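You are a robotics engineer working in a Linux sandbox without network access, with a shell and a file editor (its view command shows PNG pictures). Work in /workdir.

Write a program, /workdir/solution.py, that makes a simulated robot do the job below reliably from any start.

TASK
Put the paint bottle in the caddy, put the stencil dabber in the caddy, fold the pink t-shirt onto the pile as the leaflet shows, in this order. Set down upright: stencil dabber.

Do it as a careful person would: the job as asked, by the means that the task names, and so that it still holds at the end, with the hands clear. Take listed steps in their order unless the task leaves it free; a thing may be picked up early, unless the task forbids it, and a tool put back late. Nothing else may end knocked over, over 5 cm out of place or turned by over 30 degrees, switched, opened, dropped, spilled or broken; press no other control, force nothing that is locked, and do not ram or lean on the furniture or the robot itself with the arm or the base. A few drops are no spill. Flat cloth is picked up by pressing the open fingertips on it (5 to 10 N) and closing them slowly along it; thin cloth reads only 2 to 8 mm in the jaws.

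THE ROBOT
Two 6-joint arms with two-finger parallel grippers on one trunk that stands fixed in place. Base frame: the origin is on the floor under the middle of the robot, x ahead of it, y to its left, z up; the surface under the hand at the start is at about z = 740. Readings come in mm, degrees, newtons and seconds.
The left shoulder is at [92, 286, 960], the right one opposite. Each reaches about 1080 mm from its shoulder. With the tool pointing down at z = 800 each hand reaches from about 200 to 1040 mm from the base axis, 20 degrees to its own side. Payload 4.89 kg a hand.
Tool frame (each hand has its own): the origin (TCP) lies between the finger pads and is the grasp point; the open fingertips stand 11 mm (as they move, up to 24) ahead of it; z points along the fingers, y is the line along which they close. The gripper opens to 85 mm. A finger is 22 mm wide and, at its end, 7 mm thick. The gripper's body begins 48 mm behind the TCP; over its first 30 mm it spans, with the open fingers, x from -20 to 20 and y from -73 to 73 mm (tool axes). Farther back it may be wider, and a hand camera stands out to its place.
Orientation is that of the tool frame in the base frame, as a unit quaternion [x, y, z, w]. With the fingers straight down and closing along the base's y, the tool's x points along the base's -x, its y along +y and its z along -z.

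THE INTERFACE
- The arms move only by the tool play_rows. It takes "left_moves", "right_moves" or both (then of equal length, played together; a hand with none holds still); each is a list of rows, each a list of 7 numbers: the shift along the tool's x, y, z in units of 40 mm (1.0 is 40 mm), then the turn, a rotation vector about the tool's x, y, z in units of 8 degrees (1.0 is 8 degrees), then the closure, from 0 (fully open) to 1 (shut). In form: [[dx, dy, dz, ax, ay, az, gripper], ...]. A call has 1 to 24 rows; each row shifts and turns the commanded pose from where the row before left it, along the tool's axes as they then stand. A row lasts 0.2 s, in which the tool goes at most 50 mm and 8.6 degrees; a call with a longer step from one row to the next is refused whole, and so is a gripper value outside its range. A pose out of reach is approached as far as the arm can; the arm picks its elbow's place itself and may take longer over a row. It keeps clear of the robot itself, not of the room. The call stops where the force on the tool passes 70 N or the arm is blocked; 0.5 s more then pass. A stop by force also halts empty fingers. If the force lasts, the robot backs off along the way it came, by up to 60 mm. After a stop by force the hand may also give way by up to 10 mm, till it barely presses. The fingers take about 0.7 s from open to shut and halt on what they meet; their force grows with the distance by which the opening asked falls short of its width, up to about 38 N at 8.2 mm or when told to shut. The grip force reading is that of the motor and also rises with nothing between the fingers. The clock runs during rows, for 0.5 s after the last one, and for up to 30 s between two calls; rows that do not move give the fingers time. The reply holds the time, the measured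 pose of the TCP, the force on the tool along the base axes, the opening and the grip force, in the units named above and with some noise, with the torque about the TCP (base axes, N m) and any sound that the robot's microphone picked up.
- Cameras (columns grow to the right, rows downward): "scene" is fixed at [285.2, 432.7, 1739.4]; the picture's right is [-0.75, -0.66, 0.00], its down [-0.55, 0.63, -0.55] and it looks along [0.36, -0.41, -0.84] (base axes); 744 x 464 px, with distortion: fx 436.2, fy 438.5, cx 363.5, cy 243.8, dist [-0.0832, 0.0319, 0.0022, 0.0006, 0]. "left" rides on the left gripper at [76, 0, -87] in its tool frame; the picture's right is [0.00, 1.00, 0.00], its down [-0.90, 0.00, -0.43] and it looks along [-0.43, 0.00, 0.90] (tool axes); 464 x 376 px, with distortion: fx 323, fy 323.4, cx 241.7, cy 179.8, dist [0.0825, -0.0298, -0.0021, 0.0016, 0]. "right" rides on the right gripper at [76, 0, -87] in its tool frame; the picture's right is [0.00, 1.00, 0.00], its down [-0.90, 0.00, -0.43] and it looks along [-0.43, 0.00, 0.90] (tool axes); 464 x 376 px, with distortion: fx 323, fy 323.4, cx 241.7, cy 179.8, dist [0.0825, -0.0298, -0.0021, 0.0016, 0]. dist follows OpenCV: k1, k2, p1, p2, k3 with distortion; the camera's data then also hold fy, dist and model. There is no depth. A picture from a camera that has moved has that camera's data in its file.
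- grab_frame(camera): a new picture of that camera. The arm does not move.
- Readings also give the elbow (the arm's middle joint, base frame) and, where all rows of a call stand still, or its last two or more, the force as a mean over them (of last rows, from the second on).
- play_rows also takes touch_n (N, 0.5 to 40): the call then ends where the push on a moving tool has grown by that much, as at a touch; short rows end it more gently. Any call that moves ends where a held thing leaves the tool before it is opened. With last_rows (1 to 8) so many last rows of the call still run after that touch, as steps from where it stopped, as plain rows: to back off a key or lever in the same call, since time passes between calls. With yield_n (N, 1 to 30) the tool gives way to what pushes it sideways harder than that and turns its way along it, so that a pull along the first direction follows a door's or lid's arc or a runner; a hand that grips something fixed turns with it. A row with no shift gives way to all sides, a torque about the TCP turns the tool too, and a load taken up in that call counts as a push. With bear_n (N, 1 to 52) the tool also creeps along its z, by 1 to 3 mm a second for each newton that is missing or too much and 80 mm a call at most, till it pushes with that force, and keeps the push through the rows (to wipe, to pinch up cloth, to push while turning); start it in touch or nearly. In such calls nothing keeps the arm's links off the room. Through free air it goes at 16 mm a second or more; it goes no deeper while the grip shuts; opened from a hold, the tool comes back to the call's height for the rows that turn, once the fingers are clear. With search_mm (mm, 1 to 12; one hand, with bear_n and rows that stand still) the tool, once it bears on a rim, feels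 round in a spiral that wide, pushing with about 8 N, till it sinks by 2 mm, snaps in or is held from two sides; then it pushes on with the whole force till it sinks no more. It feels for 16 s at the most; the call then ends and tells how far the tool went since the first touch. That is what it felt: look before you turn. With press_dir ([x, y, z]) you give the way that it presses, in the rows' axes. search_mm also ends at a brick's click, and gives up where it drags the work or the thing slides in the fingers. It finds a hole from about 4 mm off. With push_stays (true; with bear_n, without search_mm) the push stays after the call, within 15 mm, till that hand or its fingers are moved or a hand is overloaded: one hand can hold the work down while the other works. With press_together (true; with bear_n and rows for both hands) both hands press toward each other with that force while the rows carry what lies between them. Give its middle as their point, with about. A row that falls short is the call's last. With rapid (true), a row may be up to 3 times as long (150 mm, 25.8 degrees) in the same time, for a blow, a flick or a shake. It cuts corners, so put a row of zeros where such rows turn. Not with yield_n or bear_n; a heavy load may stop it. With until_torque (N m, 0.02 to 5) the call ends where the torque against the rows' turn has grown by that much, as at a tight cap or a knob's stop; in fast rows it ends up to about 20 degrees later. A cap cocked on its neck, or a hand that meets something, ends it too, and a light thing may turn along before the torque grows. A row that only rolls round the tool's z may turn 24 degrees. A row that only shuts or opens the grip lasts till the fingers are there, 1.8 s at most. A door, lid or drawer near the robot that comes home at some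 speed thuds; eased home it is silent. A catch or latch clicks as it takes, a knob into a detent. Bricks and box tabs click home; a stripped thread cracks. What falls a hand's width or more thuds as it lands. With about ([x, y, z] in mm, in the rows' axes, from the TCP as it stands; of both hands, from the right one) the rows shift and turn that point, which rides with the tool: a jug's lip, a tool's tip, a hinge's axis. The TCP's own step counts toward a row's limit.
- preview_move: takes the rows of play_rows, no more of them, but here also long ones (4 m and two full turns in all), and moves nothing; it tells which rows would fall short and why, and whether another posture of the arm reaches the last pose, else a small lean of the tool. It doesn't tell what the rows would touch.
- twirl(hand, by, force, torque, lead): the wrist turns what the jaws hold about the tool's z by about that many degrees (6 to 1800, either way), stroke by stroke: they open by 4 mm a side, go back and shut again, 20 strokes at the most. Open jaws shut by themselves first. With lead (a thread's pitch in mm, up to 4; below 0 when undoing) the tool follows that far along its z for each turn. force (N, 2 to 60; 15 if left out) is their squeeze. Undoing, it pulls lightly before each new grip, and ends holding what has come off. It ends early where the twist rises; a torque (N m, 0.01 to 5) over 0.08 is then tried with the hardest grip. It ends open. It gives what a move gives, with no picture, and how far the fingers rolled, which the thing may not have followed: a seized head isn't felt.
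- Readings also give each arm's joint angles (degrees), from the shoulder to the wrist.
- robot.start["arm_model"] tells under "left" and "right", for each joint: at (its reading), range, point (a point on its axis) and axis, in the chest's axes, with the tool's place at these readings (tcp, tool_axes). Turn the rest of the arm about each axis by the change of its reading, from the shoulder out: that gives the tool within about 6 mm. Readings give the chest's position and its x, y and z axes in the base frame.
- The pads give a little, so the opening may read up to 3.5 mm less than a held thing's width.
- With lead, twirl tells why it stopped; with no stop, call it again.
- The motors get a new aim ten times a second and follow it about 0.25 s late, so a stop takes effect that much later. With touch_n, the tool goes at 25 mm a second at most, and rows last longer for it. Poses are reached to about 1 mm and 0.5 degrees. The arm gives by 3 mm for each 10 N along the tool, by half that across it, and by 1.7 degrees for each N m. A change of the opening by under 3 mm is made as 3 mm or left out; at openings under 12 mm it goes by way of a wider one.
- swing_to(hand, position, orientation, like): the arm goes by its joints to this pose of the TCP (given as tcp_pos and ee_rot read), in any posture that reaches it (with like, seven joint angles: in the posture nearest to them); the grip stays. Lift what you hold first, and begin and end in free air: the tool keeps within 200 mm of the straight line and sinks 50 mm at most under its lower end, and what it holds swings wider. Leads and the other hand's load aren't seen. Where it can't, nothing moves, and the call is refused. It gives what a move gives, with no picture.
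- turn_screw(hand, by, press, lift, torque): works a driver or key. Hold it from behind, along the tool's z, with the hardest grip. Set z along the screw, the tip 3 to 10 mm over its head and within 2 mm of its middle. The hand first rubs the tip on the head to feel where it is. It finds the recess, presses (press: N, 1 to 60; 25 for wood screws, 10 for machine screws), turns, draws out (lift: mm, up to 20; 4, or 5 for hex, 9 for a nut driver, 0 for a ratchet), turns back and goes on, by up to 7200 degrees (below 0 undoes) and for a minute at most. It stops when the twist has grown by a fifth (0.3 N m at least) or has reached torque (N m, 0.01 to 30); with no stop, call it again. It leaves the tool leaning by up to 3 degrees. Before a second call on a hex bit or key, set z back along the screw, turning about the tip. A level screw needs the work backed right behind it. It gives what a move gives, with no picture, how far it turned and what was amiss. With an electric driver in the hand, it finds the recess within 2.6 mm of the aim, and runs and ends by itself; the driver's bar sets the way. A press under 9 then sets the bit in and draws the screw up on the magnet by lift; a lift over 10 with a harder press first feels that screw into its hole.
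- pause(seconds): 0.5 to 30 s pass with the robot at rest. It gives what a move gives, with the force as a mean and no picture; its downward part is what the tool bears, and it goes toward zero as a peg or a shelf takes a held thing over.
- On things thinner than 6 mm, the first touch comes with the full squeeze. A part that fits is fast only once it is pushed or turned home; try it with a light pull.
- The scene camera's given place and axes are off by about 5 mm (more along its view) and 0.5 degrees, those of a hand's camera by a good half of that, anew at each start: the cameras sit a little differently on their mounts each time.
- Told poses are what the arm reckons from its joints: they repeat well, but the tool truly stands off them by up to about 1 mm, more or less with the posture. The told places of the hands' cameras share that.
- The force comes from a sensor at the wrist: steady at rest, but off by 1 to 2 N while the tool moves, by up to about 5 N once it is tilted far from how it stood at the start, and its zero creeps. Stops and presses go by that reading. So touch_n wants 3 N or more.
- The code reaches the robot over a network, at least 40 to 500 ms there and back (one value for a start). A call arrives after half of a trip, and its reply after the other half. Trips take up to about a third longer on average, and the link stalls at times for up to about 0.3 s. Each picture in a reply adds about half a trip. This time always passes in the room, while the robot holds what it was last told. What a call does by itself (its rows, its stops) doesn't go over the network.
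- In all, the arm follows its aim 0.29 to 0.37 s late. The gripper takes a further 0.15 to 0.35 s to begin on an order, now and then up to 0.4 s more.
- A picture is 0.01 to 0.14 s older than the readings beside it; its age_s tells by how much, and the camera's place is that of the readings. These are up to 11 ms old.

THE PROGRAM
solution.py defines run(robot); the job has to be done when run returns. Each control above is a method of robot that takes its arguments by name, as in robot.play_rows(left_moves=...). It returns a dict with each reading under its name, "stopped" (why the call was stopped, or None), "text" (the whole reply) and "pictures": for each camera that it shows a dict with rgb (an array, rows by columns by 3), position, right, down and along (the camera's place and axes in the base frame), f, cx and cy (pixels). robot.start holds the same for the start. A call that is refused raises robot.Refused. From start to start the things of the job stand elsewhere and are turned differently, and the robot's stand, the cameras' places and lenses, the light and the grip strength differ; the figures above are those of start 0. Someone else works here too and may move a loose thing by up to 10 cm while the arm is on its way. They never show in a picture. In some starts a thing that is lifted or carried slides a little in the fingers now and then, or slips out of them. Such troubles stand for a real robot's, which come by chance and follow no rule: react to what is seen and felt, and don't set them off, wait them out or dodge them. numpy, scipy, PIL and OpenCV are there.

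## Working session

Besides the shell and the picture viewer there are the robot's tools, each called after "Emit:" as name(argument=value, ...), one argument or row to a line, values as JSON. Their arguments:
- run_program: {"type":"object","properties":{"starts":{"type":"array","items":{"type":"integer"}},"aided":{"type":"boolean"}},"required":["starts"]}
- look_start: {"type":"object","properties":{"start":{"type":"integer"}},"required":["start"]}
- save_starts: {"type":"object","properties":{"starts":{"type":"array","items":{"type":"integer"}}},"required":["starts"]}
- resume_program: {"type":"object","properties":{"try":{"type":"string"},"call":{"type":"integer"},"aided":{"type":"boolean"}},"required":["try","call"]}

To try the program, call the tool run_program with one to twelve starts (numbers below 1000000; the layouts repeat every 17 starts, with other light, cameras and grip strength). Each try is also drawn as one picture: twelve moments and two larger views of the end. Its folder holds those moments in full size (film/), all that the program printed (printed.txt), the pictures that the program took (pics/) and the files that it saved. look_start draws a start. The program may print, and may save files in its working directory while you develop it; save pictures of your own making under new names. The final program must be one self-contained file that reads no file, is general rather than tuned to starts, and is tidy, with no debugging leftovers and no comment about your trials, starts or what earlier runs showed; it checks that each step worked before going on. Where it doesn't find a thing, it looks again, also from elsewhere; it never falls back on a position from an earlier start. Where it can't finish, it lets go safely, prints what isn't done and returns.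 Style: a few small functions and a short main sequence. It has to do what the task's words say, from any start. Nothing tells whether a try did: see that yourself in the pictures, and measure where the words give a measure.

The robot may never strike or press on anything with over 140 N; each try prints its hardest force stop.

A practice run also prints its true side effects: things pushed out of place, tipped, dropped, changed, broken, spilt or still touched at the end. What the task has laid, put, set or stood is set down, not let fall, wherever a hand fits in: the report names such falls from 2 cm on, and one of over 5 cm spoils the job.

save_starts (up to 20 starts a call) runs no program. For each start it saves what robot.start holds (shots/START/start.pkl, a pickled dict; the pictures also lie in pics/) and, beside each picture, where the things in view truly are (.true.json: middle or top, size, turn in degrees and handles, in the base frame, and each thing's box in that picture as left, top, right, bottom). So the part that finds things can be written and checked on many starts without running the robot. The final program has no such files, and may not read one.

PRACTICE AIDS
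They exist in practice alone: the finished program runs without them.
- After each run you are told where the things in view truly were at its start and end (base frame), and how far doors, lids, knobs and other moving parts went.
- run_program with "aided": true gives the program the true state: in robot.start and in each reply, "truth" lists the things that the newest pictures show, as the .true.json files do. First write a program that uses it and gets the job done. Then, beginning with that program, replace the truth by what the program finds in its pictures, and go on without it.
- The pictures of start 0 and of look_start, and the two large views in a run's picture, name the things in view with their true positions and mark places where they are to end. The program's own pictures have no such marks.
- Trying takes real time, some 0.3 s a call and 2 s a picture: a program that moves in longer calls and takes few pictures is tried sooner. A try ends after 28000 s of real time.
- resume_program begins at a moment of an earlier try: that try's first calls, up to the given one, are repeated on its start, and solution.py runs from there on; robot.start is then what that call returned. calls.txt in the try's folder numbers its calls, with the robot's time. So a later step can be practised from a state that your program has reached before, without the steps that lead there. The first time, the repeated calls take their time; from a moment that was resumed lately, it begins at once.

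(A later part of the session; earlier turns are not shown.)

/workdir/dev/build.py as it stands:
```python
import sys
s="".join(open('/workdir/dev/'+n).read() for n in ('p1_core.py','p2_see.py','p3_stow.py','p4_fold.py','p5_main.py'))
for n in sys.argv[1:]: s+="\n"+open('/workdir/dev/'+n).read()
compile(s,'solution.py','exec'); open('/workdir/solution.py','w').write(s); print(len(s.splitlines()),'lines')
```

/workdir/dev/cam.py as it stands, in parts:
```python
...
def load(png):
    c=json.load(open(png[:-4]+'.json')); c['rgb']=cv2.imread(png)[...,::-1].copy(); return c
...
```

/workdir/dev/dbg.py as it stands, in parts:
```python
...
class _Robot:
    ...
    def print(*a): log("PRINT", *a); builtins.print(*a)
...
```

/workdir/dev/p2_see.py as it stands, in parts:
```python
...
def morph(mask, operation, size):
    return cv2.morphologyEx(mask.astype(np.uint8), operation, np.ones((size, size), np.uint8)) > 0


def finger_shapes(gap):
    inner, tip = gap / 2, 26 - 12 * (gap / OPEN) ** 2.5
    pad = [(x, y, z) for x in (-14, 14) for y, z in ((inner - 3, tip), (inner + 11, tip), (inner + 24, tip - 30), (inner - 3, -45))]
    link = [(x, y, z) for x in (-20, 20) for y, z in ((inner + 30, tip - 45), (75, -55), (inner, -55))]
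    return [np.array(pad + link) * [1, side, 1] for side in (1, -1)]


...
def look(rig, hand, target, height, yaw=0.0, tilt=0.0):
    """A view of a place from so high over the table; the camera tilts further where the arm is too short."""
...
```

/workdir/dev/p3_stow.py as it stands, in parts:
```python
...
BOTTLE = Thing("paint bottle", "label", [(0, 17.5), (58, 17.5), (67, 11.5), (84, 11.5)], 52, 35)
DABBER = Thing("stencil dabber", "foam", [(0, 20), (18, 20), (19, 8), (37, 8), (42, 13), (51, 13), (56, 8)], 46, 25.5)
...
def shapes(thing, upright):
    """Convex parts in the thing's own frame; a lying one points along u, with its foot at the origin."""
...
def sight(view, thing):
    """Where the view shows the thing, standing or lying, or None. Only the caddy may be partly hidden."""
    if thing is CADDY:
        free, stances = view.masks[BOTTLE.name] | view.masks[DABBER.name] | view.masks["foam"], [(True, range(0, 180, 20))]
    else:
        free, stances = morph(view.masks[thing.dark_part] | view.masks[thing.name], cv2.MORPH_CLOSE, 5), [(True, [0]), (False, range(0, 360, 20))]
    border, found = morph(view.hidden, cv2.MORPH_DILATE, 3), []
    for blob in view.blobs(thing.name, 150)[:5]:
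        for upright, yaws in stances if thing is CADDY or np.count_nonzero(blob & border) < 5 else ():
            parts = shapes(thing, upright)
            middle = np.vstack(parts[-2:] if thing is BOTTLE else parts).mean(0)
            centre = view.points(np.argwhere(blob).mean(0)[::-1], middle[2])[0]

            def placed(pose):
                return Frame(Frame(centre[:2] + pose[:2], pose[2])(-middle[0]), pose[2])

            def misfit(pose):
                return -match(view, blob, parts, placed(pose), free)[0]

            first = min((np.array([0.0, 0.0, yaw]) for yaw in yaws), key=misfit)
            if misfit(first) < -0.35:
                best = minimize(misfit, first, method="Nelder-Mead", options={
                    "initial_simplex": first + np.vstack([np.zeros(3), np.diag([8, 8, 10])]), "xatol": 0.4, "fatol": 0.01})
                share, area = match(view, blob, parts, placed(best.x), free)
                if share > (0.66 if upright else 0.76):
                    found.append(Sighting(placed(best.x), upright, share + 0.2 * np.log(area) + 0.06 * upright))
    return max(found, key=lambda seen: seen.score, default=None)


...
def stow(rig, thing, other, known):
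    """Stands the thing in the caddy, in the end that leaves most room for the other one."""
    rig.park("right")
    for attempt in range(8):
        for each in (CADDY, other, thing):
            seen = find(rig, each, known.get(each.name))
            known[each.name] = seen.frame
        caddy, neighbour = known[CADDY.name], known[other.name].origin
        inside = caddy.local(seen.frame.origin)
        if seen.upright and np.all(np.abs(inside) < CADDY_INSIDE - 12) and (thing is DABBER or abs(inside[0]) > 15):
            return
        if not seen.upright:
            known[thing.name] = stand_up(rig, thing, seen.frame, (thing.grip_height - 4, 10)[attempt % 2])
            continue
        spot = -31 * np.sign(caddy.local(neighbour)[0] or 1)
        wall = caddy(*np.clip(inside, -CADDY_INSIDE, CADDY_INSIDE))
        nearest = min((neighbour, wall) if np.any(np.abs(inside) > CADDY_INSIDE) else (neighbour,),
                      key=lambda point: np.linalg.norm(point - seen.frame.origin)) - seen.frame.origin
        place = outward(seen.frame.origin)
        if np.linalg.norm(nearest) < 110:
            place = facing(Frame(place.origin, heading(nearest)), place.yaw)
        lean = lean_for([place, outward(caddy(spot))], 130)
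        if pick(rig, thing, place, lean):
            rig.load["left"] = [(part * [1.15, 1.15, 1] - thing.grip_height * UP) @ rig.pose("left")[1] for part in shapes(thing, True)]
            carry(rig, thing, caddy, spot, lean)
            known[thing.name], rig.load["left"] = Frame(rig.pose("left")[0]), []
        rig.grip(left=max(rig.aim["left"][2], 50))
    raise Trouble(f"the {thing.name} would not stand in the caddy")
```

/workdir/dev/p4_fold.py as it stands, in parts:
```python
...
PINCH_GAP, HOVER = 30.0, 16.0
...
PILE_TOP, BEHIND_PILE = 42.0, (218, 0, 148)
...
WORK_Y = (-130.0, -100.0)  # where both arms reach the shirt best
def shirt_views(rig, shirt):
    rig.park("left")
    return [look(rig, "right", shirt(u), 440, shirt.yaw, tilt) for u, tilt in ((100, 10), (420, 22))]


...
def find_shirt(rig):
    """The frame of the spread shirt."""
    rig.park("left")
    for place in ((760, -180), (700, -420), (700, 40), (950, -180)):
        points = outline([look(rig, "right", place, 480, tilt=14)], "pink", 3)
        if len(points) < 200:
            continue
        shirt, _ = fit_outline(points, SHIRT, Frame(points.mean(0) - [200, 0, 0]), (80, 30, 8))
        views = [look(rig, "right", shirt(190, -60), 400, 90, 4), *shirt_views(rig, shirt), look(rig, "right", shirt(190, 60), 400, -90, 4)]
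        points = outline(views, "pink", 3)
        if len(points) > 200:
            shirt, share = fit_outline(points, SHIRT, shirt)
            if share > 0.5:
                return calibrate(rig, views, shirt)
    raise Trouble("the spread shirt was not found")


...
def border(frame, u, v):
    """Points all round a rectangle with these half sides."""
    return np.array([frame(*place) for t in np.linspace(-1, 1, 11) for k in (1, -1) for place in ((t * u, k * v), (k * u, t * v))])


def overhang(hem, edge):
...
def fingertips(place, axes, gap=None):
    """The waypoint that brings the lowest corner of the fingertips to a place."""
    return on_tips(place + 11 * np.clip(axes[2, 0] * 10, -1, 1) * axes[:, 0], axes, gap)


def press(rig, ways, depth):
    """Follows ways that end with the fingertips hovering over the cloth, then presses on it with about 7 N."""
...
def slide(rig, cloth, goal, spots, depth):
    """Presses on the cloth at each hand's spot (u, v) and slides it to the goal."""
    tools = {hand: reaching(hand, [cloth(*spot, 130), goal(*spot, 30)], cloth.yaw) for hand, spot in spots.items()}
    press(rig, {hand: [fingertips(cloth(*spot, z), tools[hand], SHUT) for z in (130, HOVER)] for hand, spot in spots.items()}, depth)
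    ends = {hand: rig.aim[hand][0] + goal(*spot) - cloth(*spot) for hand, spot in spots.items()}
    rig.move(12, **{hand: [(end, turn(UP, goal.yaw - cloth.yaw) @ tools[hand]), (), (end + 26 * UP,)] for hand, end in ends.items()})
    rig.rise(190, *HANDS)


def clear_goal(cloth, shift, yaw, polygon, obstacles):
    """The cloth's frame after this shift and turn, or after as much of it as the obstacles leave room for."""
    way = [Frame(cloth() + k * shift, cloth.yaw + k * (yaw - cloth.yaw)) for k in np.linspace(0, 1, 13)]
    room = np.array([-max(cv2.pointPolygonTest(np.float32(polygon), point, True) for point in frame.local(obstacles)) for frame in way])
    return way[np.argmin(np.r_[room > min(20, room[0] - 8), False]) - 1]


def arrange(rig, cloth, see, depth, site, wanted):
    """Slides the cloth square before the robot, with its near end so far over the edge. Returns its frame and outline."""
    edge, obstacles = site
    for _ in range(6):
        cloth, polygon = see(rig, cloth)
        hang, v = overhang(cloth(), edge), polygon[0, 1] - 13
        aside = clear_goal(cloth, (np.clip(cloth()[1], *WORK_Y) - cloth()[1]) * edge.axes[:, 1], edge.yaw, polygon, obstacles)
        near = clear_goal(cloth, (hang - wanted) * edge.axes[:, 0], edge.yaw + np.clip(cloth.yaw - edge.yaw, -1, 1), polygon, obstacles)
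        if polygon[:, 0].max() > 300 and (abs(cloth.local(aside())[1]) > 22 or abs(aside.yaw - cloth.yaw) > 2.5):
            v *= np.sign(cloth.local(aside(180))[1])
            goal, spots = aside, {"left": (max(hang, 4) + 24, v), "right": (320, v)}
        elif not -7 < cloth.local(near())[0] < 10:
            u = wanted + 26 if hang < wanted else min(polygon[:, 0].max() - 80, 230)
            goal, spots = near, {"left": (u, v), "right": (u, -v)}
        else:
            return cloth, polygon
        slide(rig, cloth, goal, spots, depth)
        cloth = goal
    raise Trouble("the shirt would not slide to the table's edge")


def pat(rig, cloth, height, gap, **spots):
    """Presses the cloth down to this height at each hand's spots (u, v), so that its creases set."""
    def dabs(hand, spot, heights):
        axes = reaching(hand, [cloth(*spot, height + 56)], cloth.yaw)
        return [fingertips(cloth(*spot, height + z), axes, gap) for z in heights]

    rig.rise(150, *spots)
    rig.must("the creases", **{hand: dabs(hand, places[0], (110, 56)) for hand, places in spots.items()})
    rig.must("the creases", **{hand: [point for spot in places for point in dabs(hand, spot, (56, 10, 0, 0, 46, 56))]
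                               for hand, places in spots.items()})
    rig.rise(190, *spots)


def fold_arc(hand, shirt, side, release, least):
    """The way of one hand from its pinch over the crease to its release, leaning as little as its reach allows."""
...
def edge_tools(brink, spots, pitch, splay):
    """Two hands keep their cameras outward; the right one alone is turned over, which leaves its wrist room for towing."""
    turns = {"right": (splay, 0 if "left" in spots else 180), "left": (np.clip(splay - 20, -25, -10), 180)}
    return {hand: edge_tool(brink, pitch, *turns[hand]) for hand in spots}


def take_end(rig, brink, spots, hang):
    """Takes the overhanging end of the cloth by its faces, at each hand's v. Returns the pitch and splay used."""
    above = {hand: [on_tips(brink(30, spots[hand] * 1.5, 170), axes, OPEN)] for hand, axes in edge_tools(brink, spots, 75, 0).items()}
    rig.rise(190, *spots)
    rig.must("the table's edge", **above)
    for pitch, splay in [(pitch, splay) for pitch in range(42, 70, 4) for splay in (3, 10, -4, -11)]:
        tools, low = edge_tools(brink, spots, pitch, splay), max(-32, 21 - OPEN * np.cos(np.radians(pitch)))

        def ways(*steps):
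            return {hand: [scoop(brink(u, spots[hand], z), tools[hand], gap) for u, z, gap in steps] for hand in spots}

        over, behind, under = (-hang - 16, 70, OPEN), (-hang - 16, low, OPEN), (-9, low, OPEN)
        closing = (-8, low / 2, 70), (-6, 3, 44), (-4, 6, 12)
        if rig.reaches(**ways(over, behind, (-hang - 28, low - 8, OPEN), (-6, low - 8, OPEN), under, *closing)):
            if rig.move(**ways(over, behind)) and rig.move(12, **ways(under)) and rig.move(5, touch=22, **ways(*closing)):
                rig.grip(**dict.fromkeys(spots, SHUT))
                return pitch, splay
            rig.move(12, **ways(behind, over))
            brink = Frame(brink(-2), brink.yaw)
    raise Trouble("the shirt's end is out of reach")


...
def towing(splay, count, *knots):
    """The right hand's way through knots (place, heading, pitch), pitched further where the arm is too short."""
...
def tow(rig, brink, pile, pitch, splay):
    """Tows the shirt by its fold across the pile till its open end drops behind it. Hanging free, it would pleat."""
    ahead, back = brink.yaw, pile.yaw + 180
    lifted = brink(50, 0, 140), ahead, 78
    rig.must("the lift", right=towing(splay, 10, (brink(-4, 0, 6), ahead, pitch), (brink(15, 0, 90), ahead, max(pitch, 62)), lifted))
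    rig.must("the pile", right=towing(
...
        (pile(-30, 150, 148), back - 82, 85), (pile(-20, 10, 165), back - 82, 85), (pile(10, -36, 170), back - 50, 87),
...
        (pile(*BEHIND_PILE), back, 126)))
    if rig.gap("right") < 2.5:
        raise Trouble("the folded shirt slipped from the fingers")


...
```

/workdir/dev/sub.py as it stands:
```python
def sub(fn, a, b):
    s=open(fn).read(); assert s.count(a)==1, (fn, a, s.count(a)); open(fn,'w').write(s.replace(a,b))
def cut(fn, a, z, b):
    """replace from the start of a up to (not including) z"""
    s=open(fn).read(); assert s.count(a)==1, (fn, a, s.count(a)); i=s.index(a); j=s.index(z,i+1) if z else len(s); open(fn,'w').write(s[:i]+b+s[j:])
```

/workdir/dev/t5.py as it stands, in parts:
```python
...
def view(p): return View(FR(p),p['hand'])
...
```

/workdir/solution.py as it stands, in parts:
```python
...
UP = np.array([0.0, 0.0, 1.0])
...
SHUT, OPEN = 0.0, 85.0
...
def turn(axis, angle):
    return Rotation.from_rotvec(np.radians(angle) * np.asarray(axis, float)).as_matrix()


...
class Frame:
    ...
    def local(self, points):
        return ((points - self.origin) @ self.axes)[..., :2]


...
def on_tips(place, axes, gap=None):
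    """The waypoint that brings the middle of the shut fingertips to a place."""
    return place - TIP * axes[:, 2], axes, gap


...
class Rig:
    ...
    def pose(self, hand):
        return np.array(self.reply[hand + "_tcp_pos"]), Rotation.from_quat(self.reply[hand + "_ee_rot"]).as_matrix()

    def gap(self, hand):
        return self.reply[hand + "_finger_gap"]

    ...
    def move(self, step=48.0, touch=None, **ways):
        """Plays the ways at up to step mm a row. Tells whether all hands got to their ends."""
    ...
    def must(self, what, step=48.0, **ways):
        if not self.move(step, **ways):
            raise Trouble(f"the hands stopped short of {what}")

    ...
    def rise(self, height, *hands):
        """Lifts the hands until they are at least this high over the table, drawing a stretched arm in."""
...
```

Emit:
run_program(
  starts=[340,341,342,343,344,345,346,350,351,353,355,356],
)

```text
start 340: the program ran to its end; ended at 444 s after 236 calls; force stops 0; side effects: none; picture: runs/060_start340/film.png
truly, at the start (base frame, mm): paint bottle middle [562.0, 117.0, 782.0], turned -47.0 degrees; caddy top [738.0, 243.0, 744.0], turned -56.0 degrees; stencil dabber middle [591.0, 323.0, 768.0], turned 76.0 degrees; pink t-shirt middle [752.0, -125.0, 742.0], its own corners (two of the hem, then the upper outer ends) [[526.0, -298.0, 742.0], [516.0, 35.0, 742.0], [859.0, 130.0, 743.0], [874.0, -374.0, 743.0]], the middle of its top edge [955.0, -119.0, 742.0], 100% lying open; caddy middle [738.0, 243.0, 757.0], turned -56.0 degrees
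truly, at the end (base frame, mm): paint bottle middle [762.0, 263.0, 786.0], turned -29.0 degrees; caddy top [738.0, 243.0, 744.0], turned -56.0 degrees; stencil dabber middle [710.0, 229.0, 772.0], turned 109.0 degrees; pink t-shirt middle [685.0, -557.0, 792.0], its own corners (two of the hem, then the upper outer ends) [[757.0, -482.0, 797.0], [785.0, -531.0, 790.0], [683.0, -488.0, 793.0], [738.0, -588.0, 794.0]], the middle of its top edge [784.0, -503.0, 785.0], 27% lying open; folded green t-shirt middle [691.0, -555.0, 771.0], turned -61.0 degrees; folded green t-shirt middle [694.0, -567.0, 750.0], turned -64.0 degrees
Done.

start 341: the program ran to its end; ended at 483 s after 271 calls; force stops 0; side effects: none; picture: runs/060_start341/film.png
truly, at the start (base frame, mm): paint bottle middle [559.0, 314.0, 782.0], turned -149.0 degrees; caddy top [760.0, 255.0, 744.0], turned -87.0 degrees; stencil dabber middle [444.0, 212.0, 768.0], turned 11.0 degrees; pink t-shirt middle [654.0, -85.0, 742.0], its own corners (two of the hem, then the upper outer ends) [[418.0, -245.0, 742.0], [427.0, 88.0, 742.0], [776.0, 164.0, 743.0], [762.0, -341.0, 743.0]], the middle of its top edge [857.0, -91.0, 742.0], 100% lying open; caddy middle [760.0, 255.0, 757.0], turned -87.0 degrees; folded green t-shirt middle [578.0, -447.0, 771.0], turned -70.0 degrees; folded green t-shirt middle [581.0, -453.0, 750.0], turned -73.0 degrees
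truly, at the end (base frame, mm): paint bottle middle [791.0, 259.0, 786.0], turned -149.0 degrees; caddy top [760.0, 255.0, 744.0], turned -87.0 degrees; stencil dabber middle [727.0, 255.0, 772.0], turned 26.0 degrees; pink t-shirt middle [568.0, -450.0, 793.0], its own corners (two of the hem, then the upper outer ends) [[667.0, -380.0, 786.0], [677.0, -440.0, 790.0], [574.0, -390.0, 798.0], [612.0, -500.0, 795.0]], the middle of its top edge [671.0, -408.0, 788.0], 27% lying open; folded green t-shirt middle [578.0, -447.0, 771.0], turned -70.0 degrees; folded green t-shirt middle [581.0, -453.0, 750.0], turned -73.0 degrees
Done.

start 342: the program ran to its end; ended at 448 s after 247 calls; force stops 0; side effects: none; picture: runs/060_start342/film.png
truly, at the start (base frame, mm): paint bottle middle [561.0, 17.0, 782.0], turned -84.0 degrees; caddy top [627.0, 176.0, 744.0], turned 94.0 degrees; stencil dabber middle [796.0, 16.0, 768.0], turned -172.0 degrees; pink t-shirt middle [775.0, -293.0, 742.0], its own corners (two of the hem, then the upper outer ends) [[551.0, -469.0, 742.0], [537.0, -137.0, 742.0], [879.0, -36.0, 743.0], [901.0, -540.0, 743.0]], the middle of its top edge [978.0, -284.0, 742.0], 100% lying open; caddy middle [627.0, 176.0, 757.0], turned 94.0 degrees; folded green t-shirt middle [691.0, -671.0, 771.0], turned -77.0 degrees; folded green t-shirt middle [694.0, -673.0, 750.0], turned -80.0 degrees
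truly, at the end (base frame, mm): paint bottle middle [596.0, 173.0, 786.0], turned -70.0 degrees; caddy top [627.0, 176.0, 744.0], turned 94.0 degrees; stencil dabber middle [656.0, 178.0, 772.0], turned -165.0 degrees; pink t-shirt middle [683.0, -674.0, 793.0], its own corners (two of the hem, then the upper outer ends) [[779.0, -621.0, 790.0], [795.0, -672.0, 790.0], [691.0, -604.0, 791.0], [724.0, -732.0, 796.0]], the middle of its top edge [794.0, -651.0, 789.0], 26% lying open; folded green t-shirt middle [692.0, -671.0, 771.0], turned -77.0 degrees; folded green t-shirt middle [694.0, -673.0, 750.0], turned -80.0 degrees; caddy middle [627.0, 176.0, 757.0], turned 94.0 degrees
Done.

start 343: the program ran to its end; ended at 471 s after 247 calls; force stops 0; side effects: none; picture: runs/060_start343/film.png
truly, at the start (base frame, mm): paint bottle middle [621.0, 167.0, 782.0], turned -135.0 degrees; stencil dabber middle [619.0, 52.0, 768.0], turned 122.0 degrees; pink t-shirt middle [806.0, -191.0, 742.0], its own corners (two of the hem, then the upper outer ends) [[578.0, -362.0, 742.0], [571.0, -29.0, 742.0], [916.0, 64.0, 743.0], [926.0, -441.0, 743.0]], the middle of its top edge [1009.0, -187.0, 742.0], 100% lying open; caddy middle [819.0, 219.0, 757.0], turned -90.0 degrees
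truly, at the end (base frame, mm): paint bottle middle [851.0, 224.0, 786.0], turned -130.0 degrees; caddy top [819.0, 219.0, 744.0], turned -90.0 degrees; stencil dabber middle [788.0, 225.0, 772.0], turned 139.0 degrees; pink t-shirt middle [815.0, -625.0, 792.0], its own corners (two of the hem, then the upper outer ends) [[928.0, -638.0, 787.0], [902.0, -689.0, 790.0], [857.0, -568.0, 792.0], [820.0, -690.0, 795.0]], the middle of its top edge [921.0, -667.0, 787.0], 27% lying open
Done.

start 344: the program ran to its end; ended at 423 s after 250 calls; force stops 0; side effects: none; picture: runs/060_start344/film.png
truly, at the start (base frame, mm): paint bottle middle [767.0, 329.0, 782.0], turned -85.0 degrees; caddy top [941.0, 263.0, 744.0], turned -100.0 degrees; stencil dabber middle [645.0, 145.0, 768.0], turned 91.0 degrees; pink t-shirt middle [810.0, -83.0, 742.0], its own corners (two of the hem, then the upper outer ends) [[573.0, -242.0, 742.0], [585.0, 91.0, 742.0], [934.0, 165.0, 743.0], [916.0, -340.0, 743.0]], the middle of its top edge [1013.0, -90.0, 742.0], 100% lying open
truly, at the end (base frame, mm): paint bottle middle [970.0, 259.0, 786.0], turned -88.0 degrees; caddy top [941.0, 263.0, 744.0], turned -100.0 degrees; stencil dabber middle [911.0, 270.0, 772.0], turned 106.0 degrees; pink t-shirt middle [798.0, -534.0, 792.0], its own corners (two of the hem, then the upper outer ends) [[902.0, -541.0, 790.0], [897.0, -580.0, 789.0], [833.0, -481.0, 792.0], [812.0, -591.0, 795.0]], the middle of its top edge [908.0, -559.0, 788.0], 27% lying open; folded green t-shirt middle [804.0, -537.0, 771.0], turned -104.0 degrees; folded green t-shirt middle [800.0, -547.0, 750.0], turned -106.0 degrees
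Done.

start 345: the program ran to its end; ended at 489 s after 256 calls; force stops 0; side effects: none; picture: runs/060_start345/film.png
truly, at the start (base frame, mm): paint bottle middle [565.0, 165.0, 782.0], turned -171.0 degrees; caddy top [704.0, 136.0, 744.0], turned 44.0 degrees; stencil dabber middle [630.0, -24.0, 768.0], turned -109.0 degrees; pink t-shirt middle [776.0, -230.0, 742.0], its own corners (two of the hem, then the upper outer ends) [[544.0, -397.0, 742.0], [545.0, -64.0, 742.0], [891.0, 22.0, 743.0], [891.0, -483.0, 743.0]], the middle of its top edge [979.0, -230.0, 742.0], 100% lying open; caddy middle [704.0, 136.0, 757.0], turned 44.0 degrees
truly, at the end (base frame, mm): paint bottle middle [681.0, 160.0, 786.0], turned 175.0 degrees; caddy top [704.0, 136.0, 744.0], turned 44.0 degrees; stencil dabber middle [725.0, 115.0, 772.0], turned -95.0 degrees; pink t-shirt middle [751.0, -618.0, 792.0], its own corners (two of the hem, then the upper outer ends) [[838.0, -553.0, 790.0], [855.0, -605.0, 790.0], [759.0, -558.0, 791.0], [800.0, -669.0, 794.0]], the middle of its top edge [856.0, -576.0, 786.0], 27% lying open; folded green t-shirt middle [760.0, -617.0, 771.0], turned -69.0 degrees; folded green t-shirt middle [762.0, -623.0, 750.0], turned -72.0 degrees
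Done.

start 346: the program ran to its end; ended at 429 s after 270 calls; force stops 0; side effects: none; picture: runs/060_start346/film.png
truly, at the start (base frame, mm): paint bottle middle [443.0, 307.0, 782.0], turned 64.0 degrees; caddy top [613.0, 185.0, 744.0], turned -20.0 degrees; stencil dabber middle [474.0, 200.0, 768.0], turned 9.0 degrees; pink t-shirt middle [704.0, -145.0, 742.0], its own corners (two of the hem, then the upper outer ends) [[475.0, -314.0, 742.0], [471.0, 19.0, 742.0], [816.0, 109.0, 743.0], [822.0, -396.0, 743.0]], the middle of its top edge [907.0, -143.0, 742.0], 100% lying open; caddy middle [613.0, 185.0, 757.0], turned -20.0 degrees; leaflet middle [1055.0, -284.0, 873.0], turned -88.0 degrees; folded green t-shirt middle [674.0, -560.0, 771.0], turned -84.0 degrees; folded green t-shirt middle [676.0, -565.0, 750.0], turned -86.0 degrees
truly, at the end (base frame, mm): paint bottle middle [622.0, 216.0, 786.0], turned 60.0 degrees; caddy top [613.0, 185.0, 744.0], turned -20.0 degrees; stencil dabber middle [603.0, 156.0, 772.0], turned 2.0 degrees; pink t-shirt middle [665.0, -568.0, 793.0], its own corners (two of the hem, then the upper outer ends) [[771.0, -531.0, 789.0], [773.0, -573.0, 791.0], [685.0, -505.0, 800.0], [689.0, -628.0, 796.0]], the middle of its top edge [777.0, -569.0, 793.0], 27% lying open; folded green t-shirt middle [674.0, -560.0, 771.0], turned -84.0 degrees; folded green t-shirt middle [676.0, -565.0, 750.0], turned -86.0 degrees; caddy middle [613.0, 185.0, 757.0], turned -20.0 degrees
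Done.

start 350: the program ran to its end; ended at 459 s after 235 calls; force stops 0; side effects: none; picture: runs/060_start350/film.png
truly, at the start (base frame, mm): paint bottle middle [563.0, 127.0, 782.0], turned 119.0 degrees; caddy top [783.0, 219.0, 744.0], turned -65.0 degrees; stencil dabber middle [622.0, 68.0, 768.0], turned -89.0 degrees; pink t-shirt middle [776.0, -130.0, 742.0], its own corners (two of the hem, then the upper outer ends) [[544.0, -297.0, 742.0], [545.0, 36.0, 742.0], [891.0, 122.0, 743.0], [891.0, -383.0, 743.0]], the middle of its top edge [979.0, -130.0, 742.0], 100% lying open; caddy middle [783.0, 219.0, 757.0], turned -65.0 degrees
truly, at the end (base frame, mm): paint bottle middle [811.0, 230.0, 786.0], turned 153.0 degrees; caddy top [783.0, 219.0, 744.0], turned -65.0 degrees; stencil dabber middle [753.0, 205.0, 772.0], turned -74.0 degrees; pink t-shirt middle [790.0, -552.0, 793.0], its own corners (two of the hem, then the upper outer ends) [[883.0, -493.0, 787.0], [895.0, -548.0, 790.0], [799.0, -488.0, 792.0], [838.0, -599.0, 795.0]], the middle of its top edge [899.0, -523.0, 784.0], 27% lying open; folded green t-shirt middle [798.0, -553.0, 771.0], turned -76.0 degrees; folded green t-shirt middle [800.0, -555.0, 750.0], turned -79.0 degrees
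Done.

start 351: the program ran to its end; ended at 453 s after 244 calls; force stops 0; side effects: none; picture: runs/060_start351/film.png
truly, at the start (base frame, mm): paint bottle middle [556.0, 208.0, 782.0], turned -26.0 degrees; caddy top [812.0, 269.0, 744.0], turned 0.0 degrees; stencil dabber middle [709.0, 233.0, 768.0], turned 176.0 degrees; pink t-shirt middle [798.0, -126.0, 742.0], its own corners (two of the hem, then the upper outer ends) [[565.0, -291.0, 742.0], [568.0, 42.0, 742.0], [915.0, 125.0, 743.0], [911.0, -380.0, 743.0]], the middle of its top edge [1001.0, -128.0, 742.0], 100% lying open; caddy middle [812.0, 269.0, 757.0], turned 0.0 degrees
truly, at the end (base frame, mm): paint bottle middle [810.0, 304.0, 786.0], turned -11.0 degrees; caddy top [812.0, 269.0, 744.0], turned 0.0 degrees; stencil dabber middle [811.0, 241.0, 772.0], turned 163.0 degrees; pink t-shirt middle [670.0, -529.0, 793.0], its own corners (two of the hem, then the upper outer ends) [[763.0, -473.0, 788.0], [785.0, -532.0, 788.0], [682.0, -470.0, 791.0], [711.0, -574.0, 800.0]], the middle of its top edge [776.0, -501.0, 785.0], 27% lying open
Done.

start 353: the program ran to its end; ended at 498 s after 260 calls; force stops 0; side effects: none; picture: runs/060_start353/film.png
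truly, at the start (base frame, mm): paint bottle middle [736.0, 265.0, 782.0], turned 92.0 degrees; caddy top [638.0, 82.0, 744.0], turned -101.0 degrees; stencil dabber middle [507.0, 74.0, 768.0], turned 70.0 degrees; pink t-shirt middle [740.0, -184.0, 742.0], its own corners (two of the hem, then the upper outer ends) [[501.0, -339.0, 742.0], [517.0, -7.0, 742.0], [867.0, 62.0, 743.0], [842.0, -442.0, 743.0]], the middle of its top edge [943.0, -194.0, 742.0], 100% lying open
truly, at the end (base frame, mm): paint bottle middle [668.0, 78.0, 786.0], turned 75.0 degrees; caddy top [638.0, 82.0, 744.0], turned -101.0 degrees; stencil dabber middle [607.0, 91.0, 772.0], turned 50.0 degrees; pink t-shirt middle [741.0, -564.0, 792.0], its own corners (two of the hem, then the upper outer ends) [[853.0, -515.0, 786.0], [848.0, -586.0, 790.0], [768.0, -510.0, 791.0], [764.0, -623.0, 796.0]], the middle of its top edge [851.0, -561.0, 787.0], 27% lying open; folded green t-shirt middle [747.0, -562.0, 771.0], turned -86.0 degrees; folded green t-shirt middle [749.0, -569.0, 750.0], turned -89.0 degrees
Done.

start 355: the program ran to its end; ended at 480 s after 268 calls; force stops 0; side effects: none; picture: runs/060_start355/film.png
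truly, at the start (base frame, mm): paint bottle middle [683.0, 88.0, 782.0], turned 102.0 degrees; caddy top [881.0, 116.0, 744.0], turned -57.0 degrees; stencil dabber middle [548.0, 73.0, 768.0], turned 51.0 degrees; pink t-shirt middle [776.0, -230.0, 742.0], its own corners (two of the hem, then the upper outer ends) [[544.0, -397.0, 742.0], [545.0, -64.0, 742.0], [891.0, 22.0, 743.0], [891.0, -483.0, 743.0]], the middle of its top edge [979.0, -230.0, 742.0], 100% lying open; caddy middle [881.0, 116.0, 757.0], turned -57.0 degrees
truly, at the end (base frame, mm): paint bottle middle [907.0, 134.0, 786.0], turned 112.0 degrees; caddy top [881.0, 116.0, 744.0], turned -57.0 degrees; stencil dabber middle [854.0, 102.0, 772.0], turned 64.0 degrees; pink t-shirt middle [716.0, -676.0, 792.0], its own corners (two of the hem, then the upper outer ends) [[824.0, -679.0, 788.0], [813.0, -721.0, 789.0], [761.0, -622.0, 793.0], [727.0, -750.0, 796.0]], the middle of its top edge [828.0, -698.0, 786.0], 26% lying open; folded green t-shirt middle [725.0, -678.0, 771.0], turned -104.0 degrees; folded green t-shirt middle [721.0, -688.0, 750.0], turned -107.0 degrees
Done.

start 356: the program ran to its end; ended at 445 s after 239 calls; force stops 0; side effects: none; picture: runs/060_start356/film.png
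truly, at the start (base frame, mm): paint bottle middle [738.0, 209.0, 782.0], turned 51.0 degrees; caddy top [880.0, 299.0, 744.0], turned -43.0 degrees; stencil dabber middle [617.0, 258.0, 768.0], turned -5.0 degrees; pink t-shirt middle [840.0, -117.0, 742.0], its own corners (two of the hem, then the upper outer ends) [[613.0, -289.0, 742.0], [605.0, 44.0, 742.0], [949.0, 138.0, 743.0], [961.0, -367.0, 743.0]], the middle of its top edge [1043.0, -112.0, 742.0], 100% lying open; caddy middle [880.0, 299.0, 757.0], turned -43.0 degrees
truly, at the end (base frame, mm): paint bottle middle [900.0, 323.0, 786.0], turned -1.0 degrees; caddy top [880.0, 299.0, 744.0], turned -43.0 degrees; stencil dabber middle [857.0, 279.0, 772.0], turned 0.0 degrees; pink t-shirt middle [811.0, -546.0, 792.0], its own corners (two of the hem, then the upper outer ends) [[912.0, -499.0, 788.0], [917.0, -557.0, 791.0], [827.0, -484.0, 791.0], [844.0, -608.0, 795.0]], the middle of its top edge [924.0, -531.0, 785.0], 26% lying open; folded green t-shirt middle [817.0, -545.0, 771.0], turned -80.0 degrees; folded green t-shirt middle [819.0, -547.0, 750.0], turned -83.0 degrees
Done.
```

```bash
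cd /workdir; dev/F 060
```

```text
340 L0 size 224x183 yaw -0 edges off [-3, 2, 2, 1] Done.
341 L1 size 227x185 yaw -1 edges off [-7, 1, 4, 2] Done.
342 L2 size 223x181 yaw 2 edges off [-4, 0, 6, 2] Done.
343 L3 size 226x182 yaw -0 edges off [0, 3, 2, 0] Done.
344 L4 size 223x181 yaw 2 edges off [1, 3, 5, 2] Done.
345 L5 size 227x185 yaw -0 edges off [-3, 2, 3, 0] Done.
346 L6 size 225x184 yaw -2 edges off [-4, -11, 6, -5] Done.
350 L10 size 223x181 yaw 2 edges off [-3, 5, 5, 6] Done.
351 L11 size 225x186 yaw -1 edges off [-1, -5, 4, -1] Done.
353 L13 size 225x192 yaw -1 edges off [-1, -7, 9, 3] Done.
355 L15 size 218x170 yaw 1 edges off [-3, 5, 4, -1] Done.
356 L16 size 219x178 yaw -1 edges off [2, 0, 4, -3] Done.
```

View /tmp/m.png

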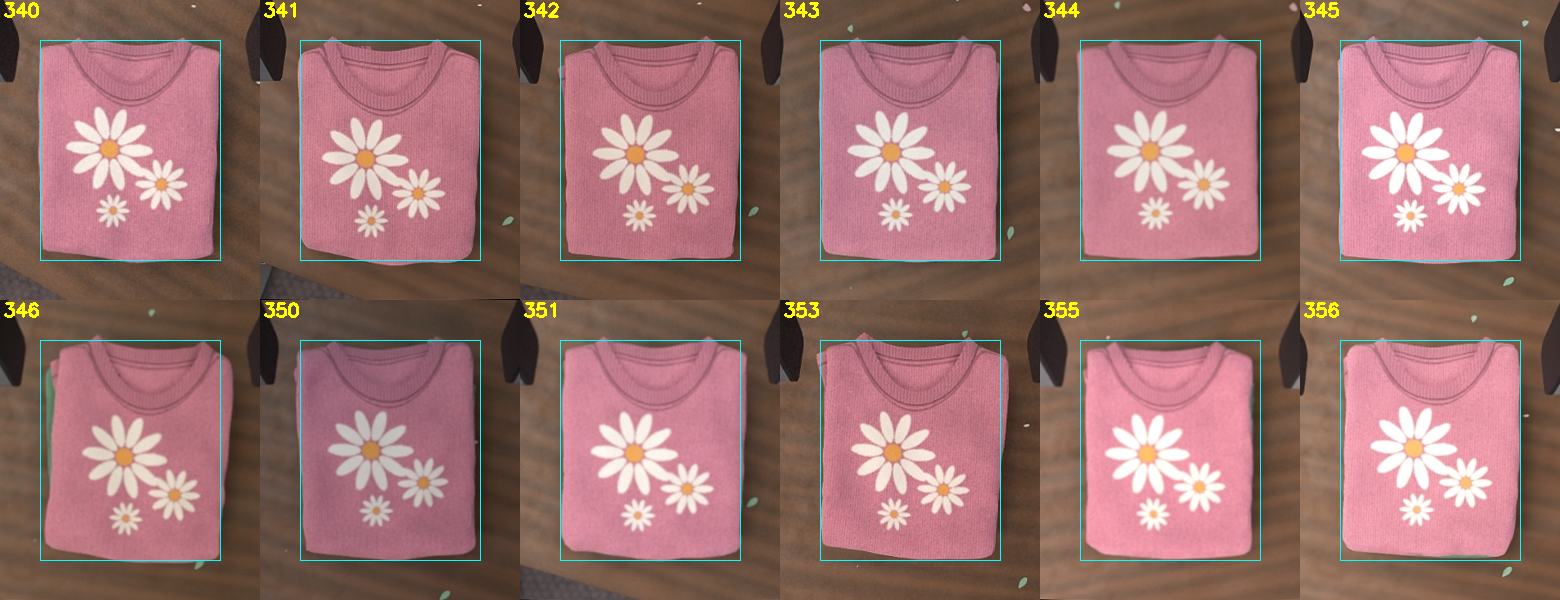

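```bash
cd /workdir; cp solution.py dev/good_060.py
python3 - <<'E'
import glob,re,ast
for d in sorted(glob.glob('runs/059_start*')+glob.glob('runs/055_start*')):
    L=open(d+'/log.txt').read().splitlines(); o=[]
    if not any('RESULT' in l for l in L): continue
    for l in L:
        if 'H towed' in l or 'RESULT' in l:
            c=ast.literal_eval(re.search(r'own (.*) top',l)[1]); o.append(f"n{c[4][1]:4} sl{(c[2][1]+c[3][1])/2:5.1f} hem{(c[0][1]+c[1][1])/2:5.1f}")
    k=[l for l in L if l.startswith('  cloth')][-1]; c=ast.literal_eval(re.search(r'own (.*) top',k)[1])
    print(d[5:].ljust(12),[l for l in L if l.startswith('[take_end')][-1][10:18].ljust(9),f"pre n{-c[4][1]:3} hem{-(c[0][1]+c[1][1])/2:5.1f} |",' | '.join(o),[l for l in L if l.startswith('  pile')][-1][7:28])
E
```

```text
055_start1   (46, -11  pre n  2 hem -1.0 | n  10 sl -1.5 hem 13.5 | n  -4 sl -5.0 hem -1.0 | n  -1 sl -5.0 hem -1.0 [576.0, -447.9] 20.8 
055_start10  (42, 3)   pre n -2 hem  1.5 | n  12 sl  2.0 hem 21.0 | n  -5 sl  0.5 hem 14.5 | n  -2 sl  0.0 hem 14.0 [795.5, -554.1] 14.2 
055_start11  (42, 3)   pre n  0 hem -0.5 | n   7 sl  2.5 hem 17.0 | n  -6 sl  0.0 hem 10.0 | n  -3 sl -0.5 hem  9.5 [673.4, -524.1] 16.3 
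055_start14  (42, 3)   pre n -8 hem 13.0 | n   1 sl  0.5 hem 28.0 | n  -8 sl -0.5 hem 22.0 | n  -8 sl -1.0 hem 22.0 [748.3, -682.4] 1.9 e
055_start16  (42, 3)   pre n -2 hem  1.5 | n   4 sl  3.0 hem 12.5 | n  -5 sl -0.5 hem  4.5 | n  -4 sl -0.5 hem  4.5 [815.3, -545.6] 9.9 e
055_start6   (46, -11  pre n  9 hem -7.5 | n   4 sl -3.5 hem -7.0 | n   2 sl -2.0 hem  1.5 | n   4 sl -2.5 hem  1.5 [671.7, -560.8] 6.5 e
055_start8   (42, 3)   pre n -6 hem -2.5 | n   4 sl  0.5 hem 22.0 | n -10 sl -3.5 hem 17.0 | n  -9 sl -4.0 hem 17.0 [807.6, -581.5] 18.2 
059_start0   (42, 3)   pre n -3 hem -2.0 | n  15 sl  8.0 hem 23.0 | n -11 sl  1.0 hem  6.5 | n  -9 sl  1.0 hem  6.0 [690.0, -556.6] 29.6 
059_start12  (42, 3)   pre n  0 hem-12.5 | n   2 sl  1.5 hem  1.0 | n  -2 sl  1.5 hem -0.5 | n   1 sl  0.0 hem  0.0 [758.8, -680.4] -17.6
059_start13  (46, -11  pre n  2 hem -2.0 | n  -8 sl -3.0 hem -3.0 | n -13 sl -3.0 hem -6.0 | n -11 sl -3.0 hem -5.5 [744.4, -562.2] 4.3 e
059_start14  (42, 3)   pre n  0 hem -4.5 | n  -2 sl  3.5 hem  1.5 | n  -9 sl  0.5 hem -4.5 | n  -5 sl  0.5 hem -4.5 [748.4, -682.1] 1.9 e
059_start15  (42, 3)   pre n  3 hem -9.5 | n  13 sl  1.5 hem  7.0 | n   2 sl  0.5 hem -4.5 | n   4 sl  0.0 hem -4.0 [722.8, -677.9] -13.4
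059_start2   (42, 3)   pre n  5 hem -1.5 | n   8 sl  3.0 hem 10.0 | n  -5 sl -1.5 hem  5.5 | n  -4 sl -2.5 hem  7.0 [689.5, -669.7] 13.8 
059_start3   (42, 3)   pre n  4 hem  0.0 | n   9 sl  1.5 hem  8.5 | n   1 sl  2.5 hem  8.0 | n   3 sl  3.0 hem  7.5 [819.2, -628.0] -20.8
059_start4   (42, 3)   pre n -5 hem -8.5 | n   2 sl 10.0 hem  4.5 | n -13 sl  7.5 hem -5.5 | n -11 sl  8.0 hem -5.5 [801.0, -536.7] -13.3
059_start5   (42, 3)   pre n  5 hem  0.0 | n  11 sl  1.5 hem 13.0 | n   0 sl  2.0 hem  6.0 | n   1 sl  2.5 hem  5.5 [758.6, -617.1] 21.1 
059_start7   (42, 3)   pre n -1 hem-13.0 | n   1 sl  0.5 hem -4.0 | n  -7 sl -2.0 hem -2.5 | n  -5 sl -1.5 hem -2.5 [740.8, -525.6] -1.6 
059_start8   (42, 3)   pre n  2 hem-12.5 | n   6 sl  9.0 hem  5.5 | n  -1 sl  8.5 hem  2.0 | n   2 sl  6.5 hem  1.5 [807.6, -581.5] 18.2 
059_start9   (46, -11  pre n -2 hem  1.5 | n   4 sl -1.0 hem 12.0 | n -15 sl -6.0 hem  0.5 | n -15 sl -6.0 hem  0.5 [638.2, -523.3] -9.9 
```

View /workdir/runs/060_start346/film.png

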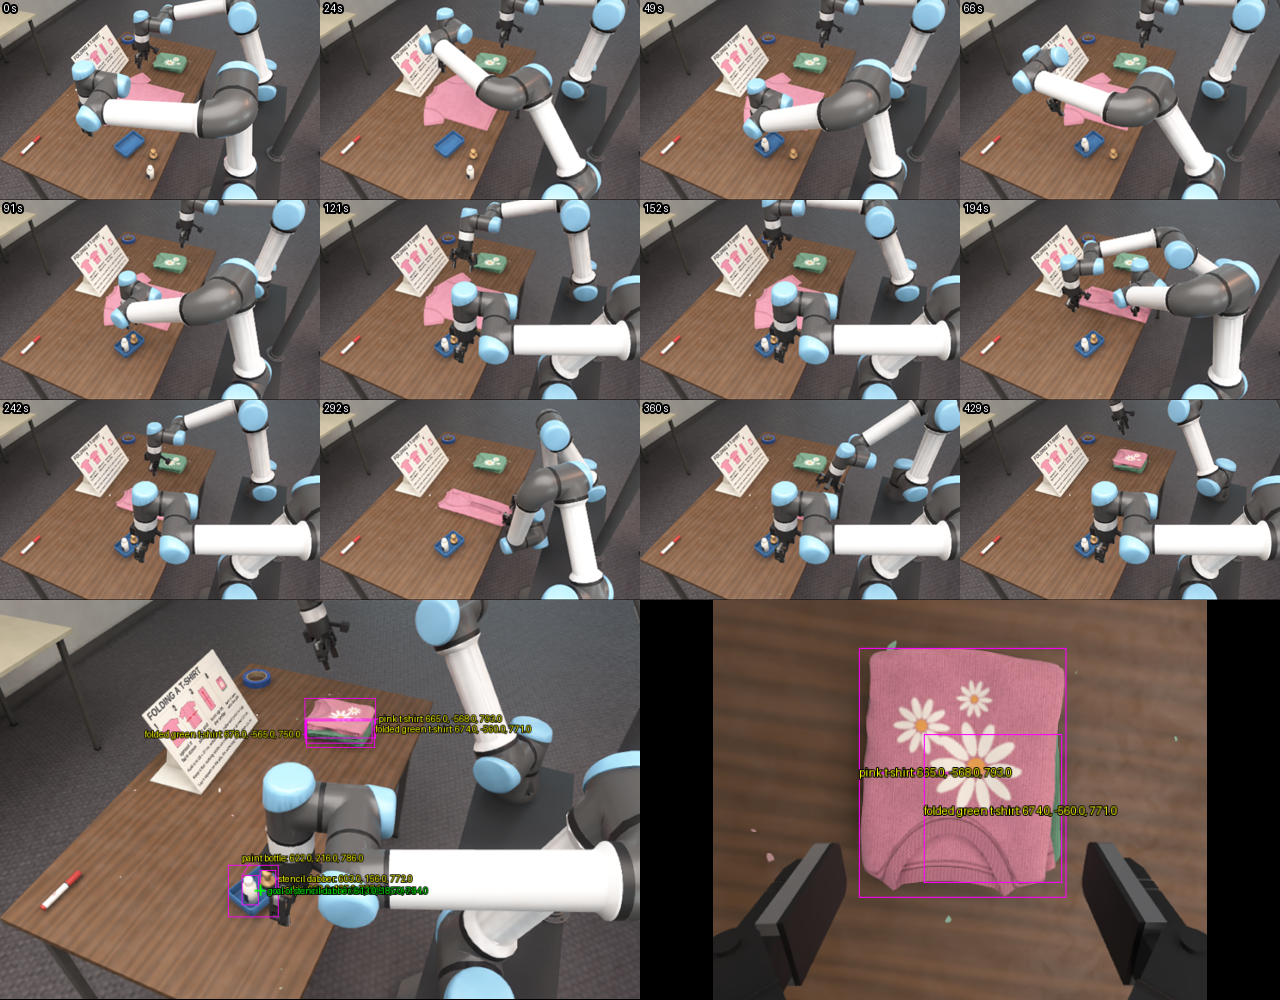

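```bash
cd /workdir/dev; python3 - <<'E'
from sub import *
sub("p2_see.py",'''    pad = [(x, y, z) for x in (-14, 14) for y, z in ((inner - 3, tip), (inner + 11, tip), (inner + 24, tip - 30), (inner - 3, -45))]
''','''    pad = [(x, inner + y, z) for x in (-14, 14) for y, z in ((-3, tip), (11, tip), (24, tip - 30), (-3, -45))]
''')
sub("p3_stow.py",'''        free, stances = view.masks[BOTTLE.name] | view.masks[DABBER.name] | view.masks["foam"], [(True, range(0, 180, 20))]
''','''        free = view.masks[BOTTLE.name] | view.masks[DABBER.name] | view.masks["foam"]
        stances = [(True, range(0, 180, 20))]
''')
sub("p3_stow.py",'''        free, stances = morph(view.masks[thing.dark_part] | view.masks[thing.name], cv2.MORPH_CLOSE, 5), [(True, [0]), (False, range(0, 360, 20))]
''','''        free = morph(view.masks[thing.dark_part] | view.masks[thing.name], cv2.MORPH_CLOSE, 5)
        stances = [(True, [0]), (False, range(0, 360, 20))]
''')
sub("p3_stow.py",'''            rig.load["left"] = [(part * [1.15, 1.15, 1] - thing.grip_height * UP) @ rig.pose("left")[1] for part in shapes(thing, True)]
''','''            rig.load["left"] = [(part * [1.15, 1.15, 1] - thing.grip_height * UP) @ rig.pose("left")[1]
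                                for part in shapes(thing, True)]
''')
f="p4_fold.py"
sub(f,'''        views = [look(rig, "right", shirt(190, -60), 400, 90, 4), *shirt_views(rig, shirt), look(rig, "right", shirt(190, 60), 400, -90, 4)]
''','''        views = [look(rig, "right", shirt(190, -60), 400, 90, 4), *shirt_views(rig, shirt),
                 look(rig, "right", shirt(190, 60), 400, -90, 4)]
''')
sub(f,'''    return np.array([frame(*place) for t in np.linspace(-1, 1, 11) for k in (1, -1) for place in ((t * u, k * v), (k * u, t * v))])
''','''    return np.array([frame(*place) for t in np.linspace(-1, 1, 11) for k in (1, -1)
                     for place in ((t * u, k * v), (k * u, t * v))])
''')
sub(f,'''    press(rig, {hand: [fingertips(cloth(*spot, z), tools[hand], SHUT) for z in (130, HOVER)] for hand, spot in spots.items()}, depth)
''','''    ways = {hand: [fingertips(cloth(*spot, z), tools[hand], SHUT) for z in (130, HOVER)] for hand, spot in spots.items()}
    press(rig, ways, depth)
''')
sub(f,'''    rig.move(12, **{hand: [(end, turn(UP, goal.yaw - cloth.yaw) @ tools[hand]), (), (end + 26 * UP,)] for hand, end in ends.items()})
''','''    spin = turn(UP, goal.yaw - cloth.yaw)
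    rig.move(12, **{hand: [(end, spin @ tools[hand]), (), (end + 26 * UP,)] for hand, end in ends.items()})
''')
sub(f,'''    room = np.array([-max(cv2.pointPolygonTest(np.float32(polygon), point, True) for point in frame.local(obstacles)) for frame in way])
''','''    room = np.array([-max(cv2.pointPolygonTest(np.float32(polygon), point, True) for point in frame.local(obstacles))
                     for frame in way])
''')
sub(f,'''        aside = clear_goal(cloth, (np.clip(cloth()[1], *WORK_Y) - cloth()[1]) * edge.axes[:, 1], edge.yaw, polygon, obstacles)
        near = clear_goal(cloth, (hang - wanted) * edge.axes[:, 0], edge.yaw + np.clip(cloth.yaw - edge.yaw, -1, 1), polygon, obstacles)
''','''        astray, askew = np.clip(cloth()[1], *WORK_Y) - cloth()[1], np.clip(cloth.yaw - edge.yaw, -1, 1)
        aside = clear_goal(cloth, astray * edge.axes[:, 1], edge.yaw, polygon, obstacles)
        near = clear_goal(cloth, (hang - wanted) * edge.axes[:, 0], edge.yaw + askew, polygon, obstacles)
''')
sub(f,'''    above = {hand: [on_tips(brink(30, spots[hand] * 1.5, 170), axes, OPEN)] for hand, axes in edge_tools(brink, spots, 75, 0).items()}
    rig.rise(190, *spots)
    rig.must("the table's edge", **above)
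''','''    rig.rise(190, *spots)
    rig.must("the table's edge", **{hand: [on_tips(brink(30, spots[hand] * 1.5, 170), axes, OPEN)]
                                    for hand, axes in edge_tools(brink, spots, 75, 0).items()})
''')
cut(f,'''    rig.must("the lift", right=towing(''','''    if rig.gap("right") < 2.5:''','''    rig.must("the lift", right=towing(
        splay, 10, (brink(-4, 0, 6), ahead, pitch), (brink(15, 0, 90), ahead, max(pitch, 62)), lifted))
    rig.must("the pile", right=towing(
        splay, 70, lifted, (brink(65, -45, 143), ahead + 45, 83), (brink(110, -110, 145), ahead + 95, 85),
        (pile(-30, 150, 148), back - 82, 85), (pile(-20, 10, 165), back - 82, 85), (pile(10, -36, 170), back - 50, 87),
        (pile(70, -24, 165), back - 4, 94), (pile(170, -2, 150), back, 118), (pile(208, 0, 130), back, 124),
        (pile(*BEHIND_PILE), back, 126)))
''')
E
python3 build.py; awk 'length>130' ../solution.py
```

```text
996 lines
```

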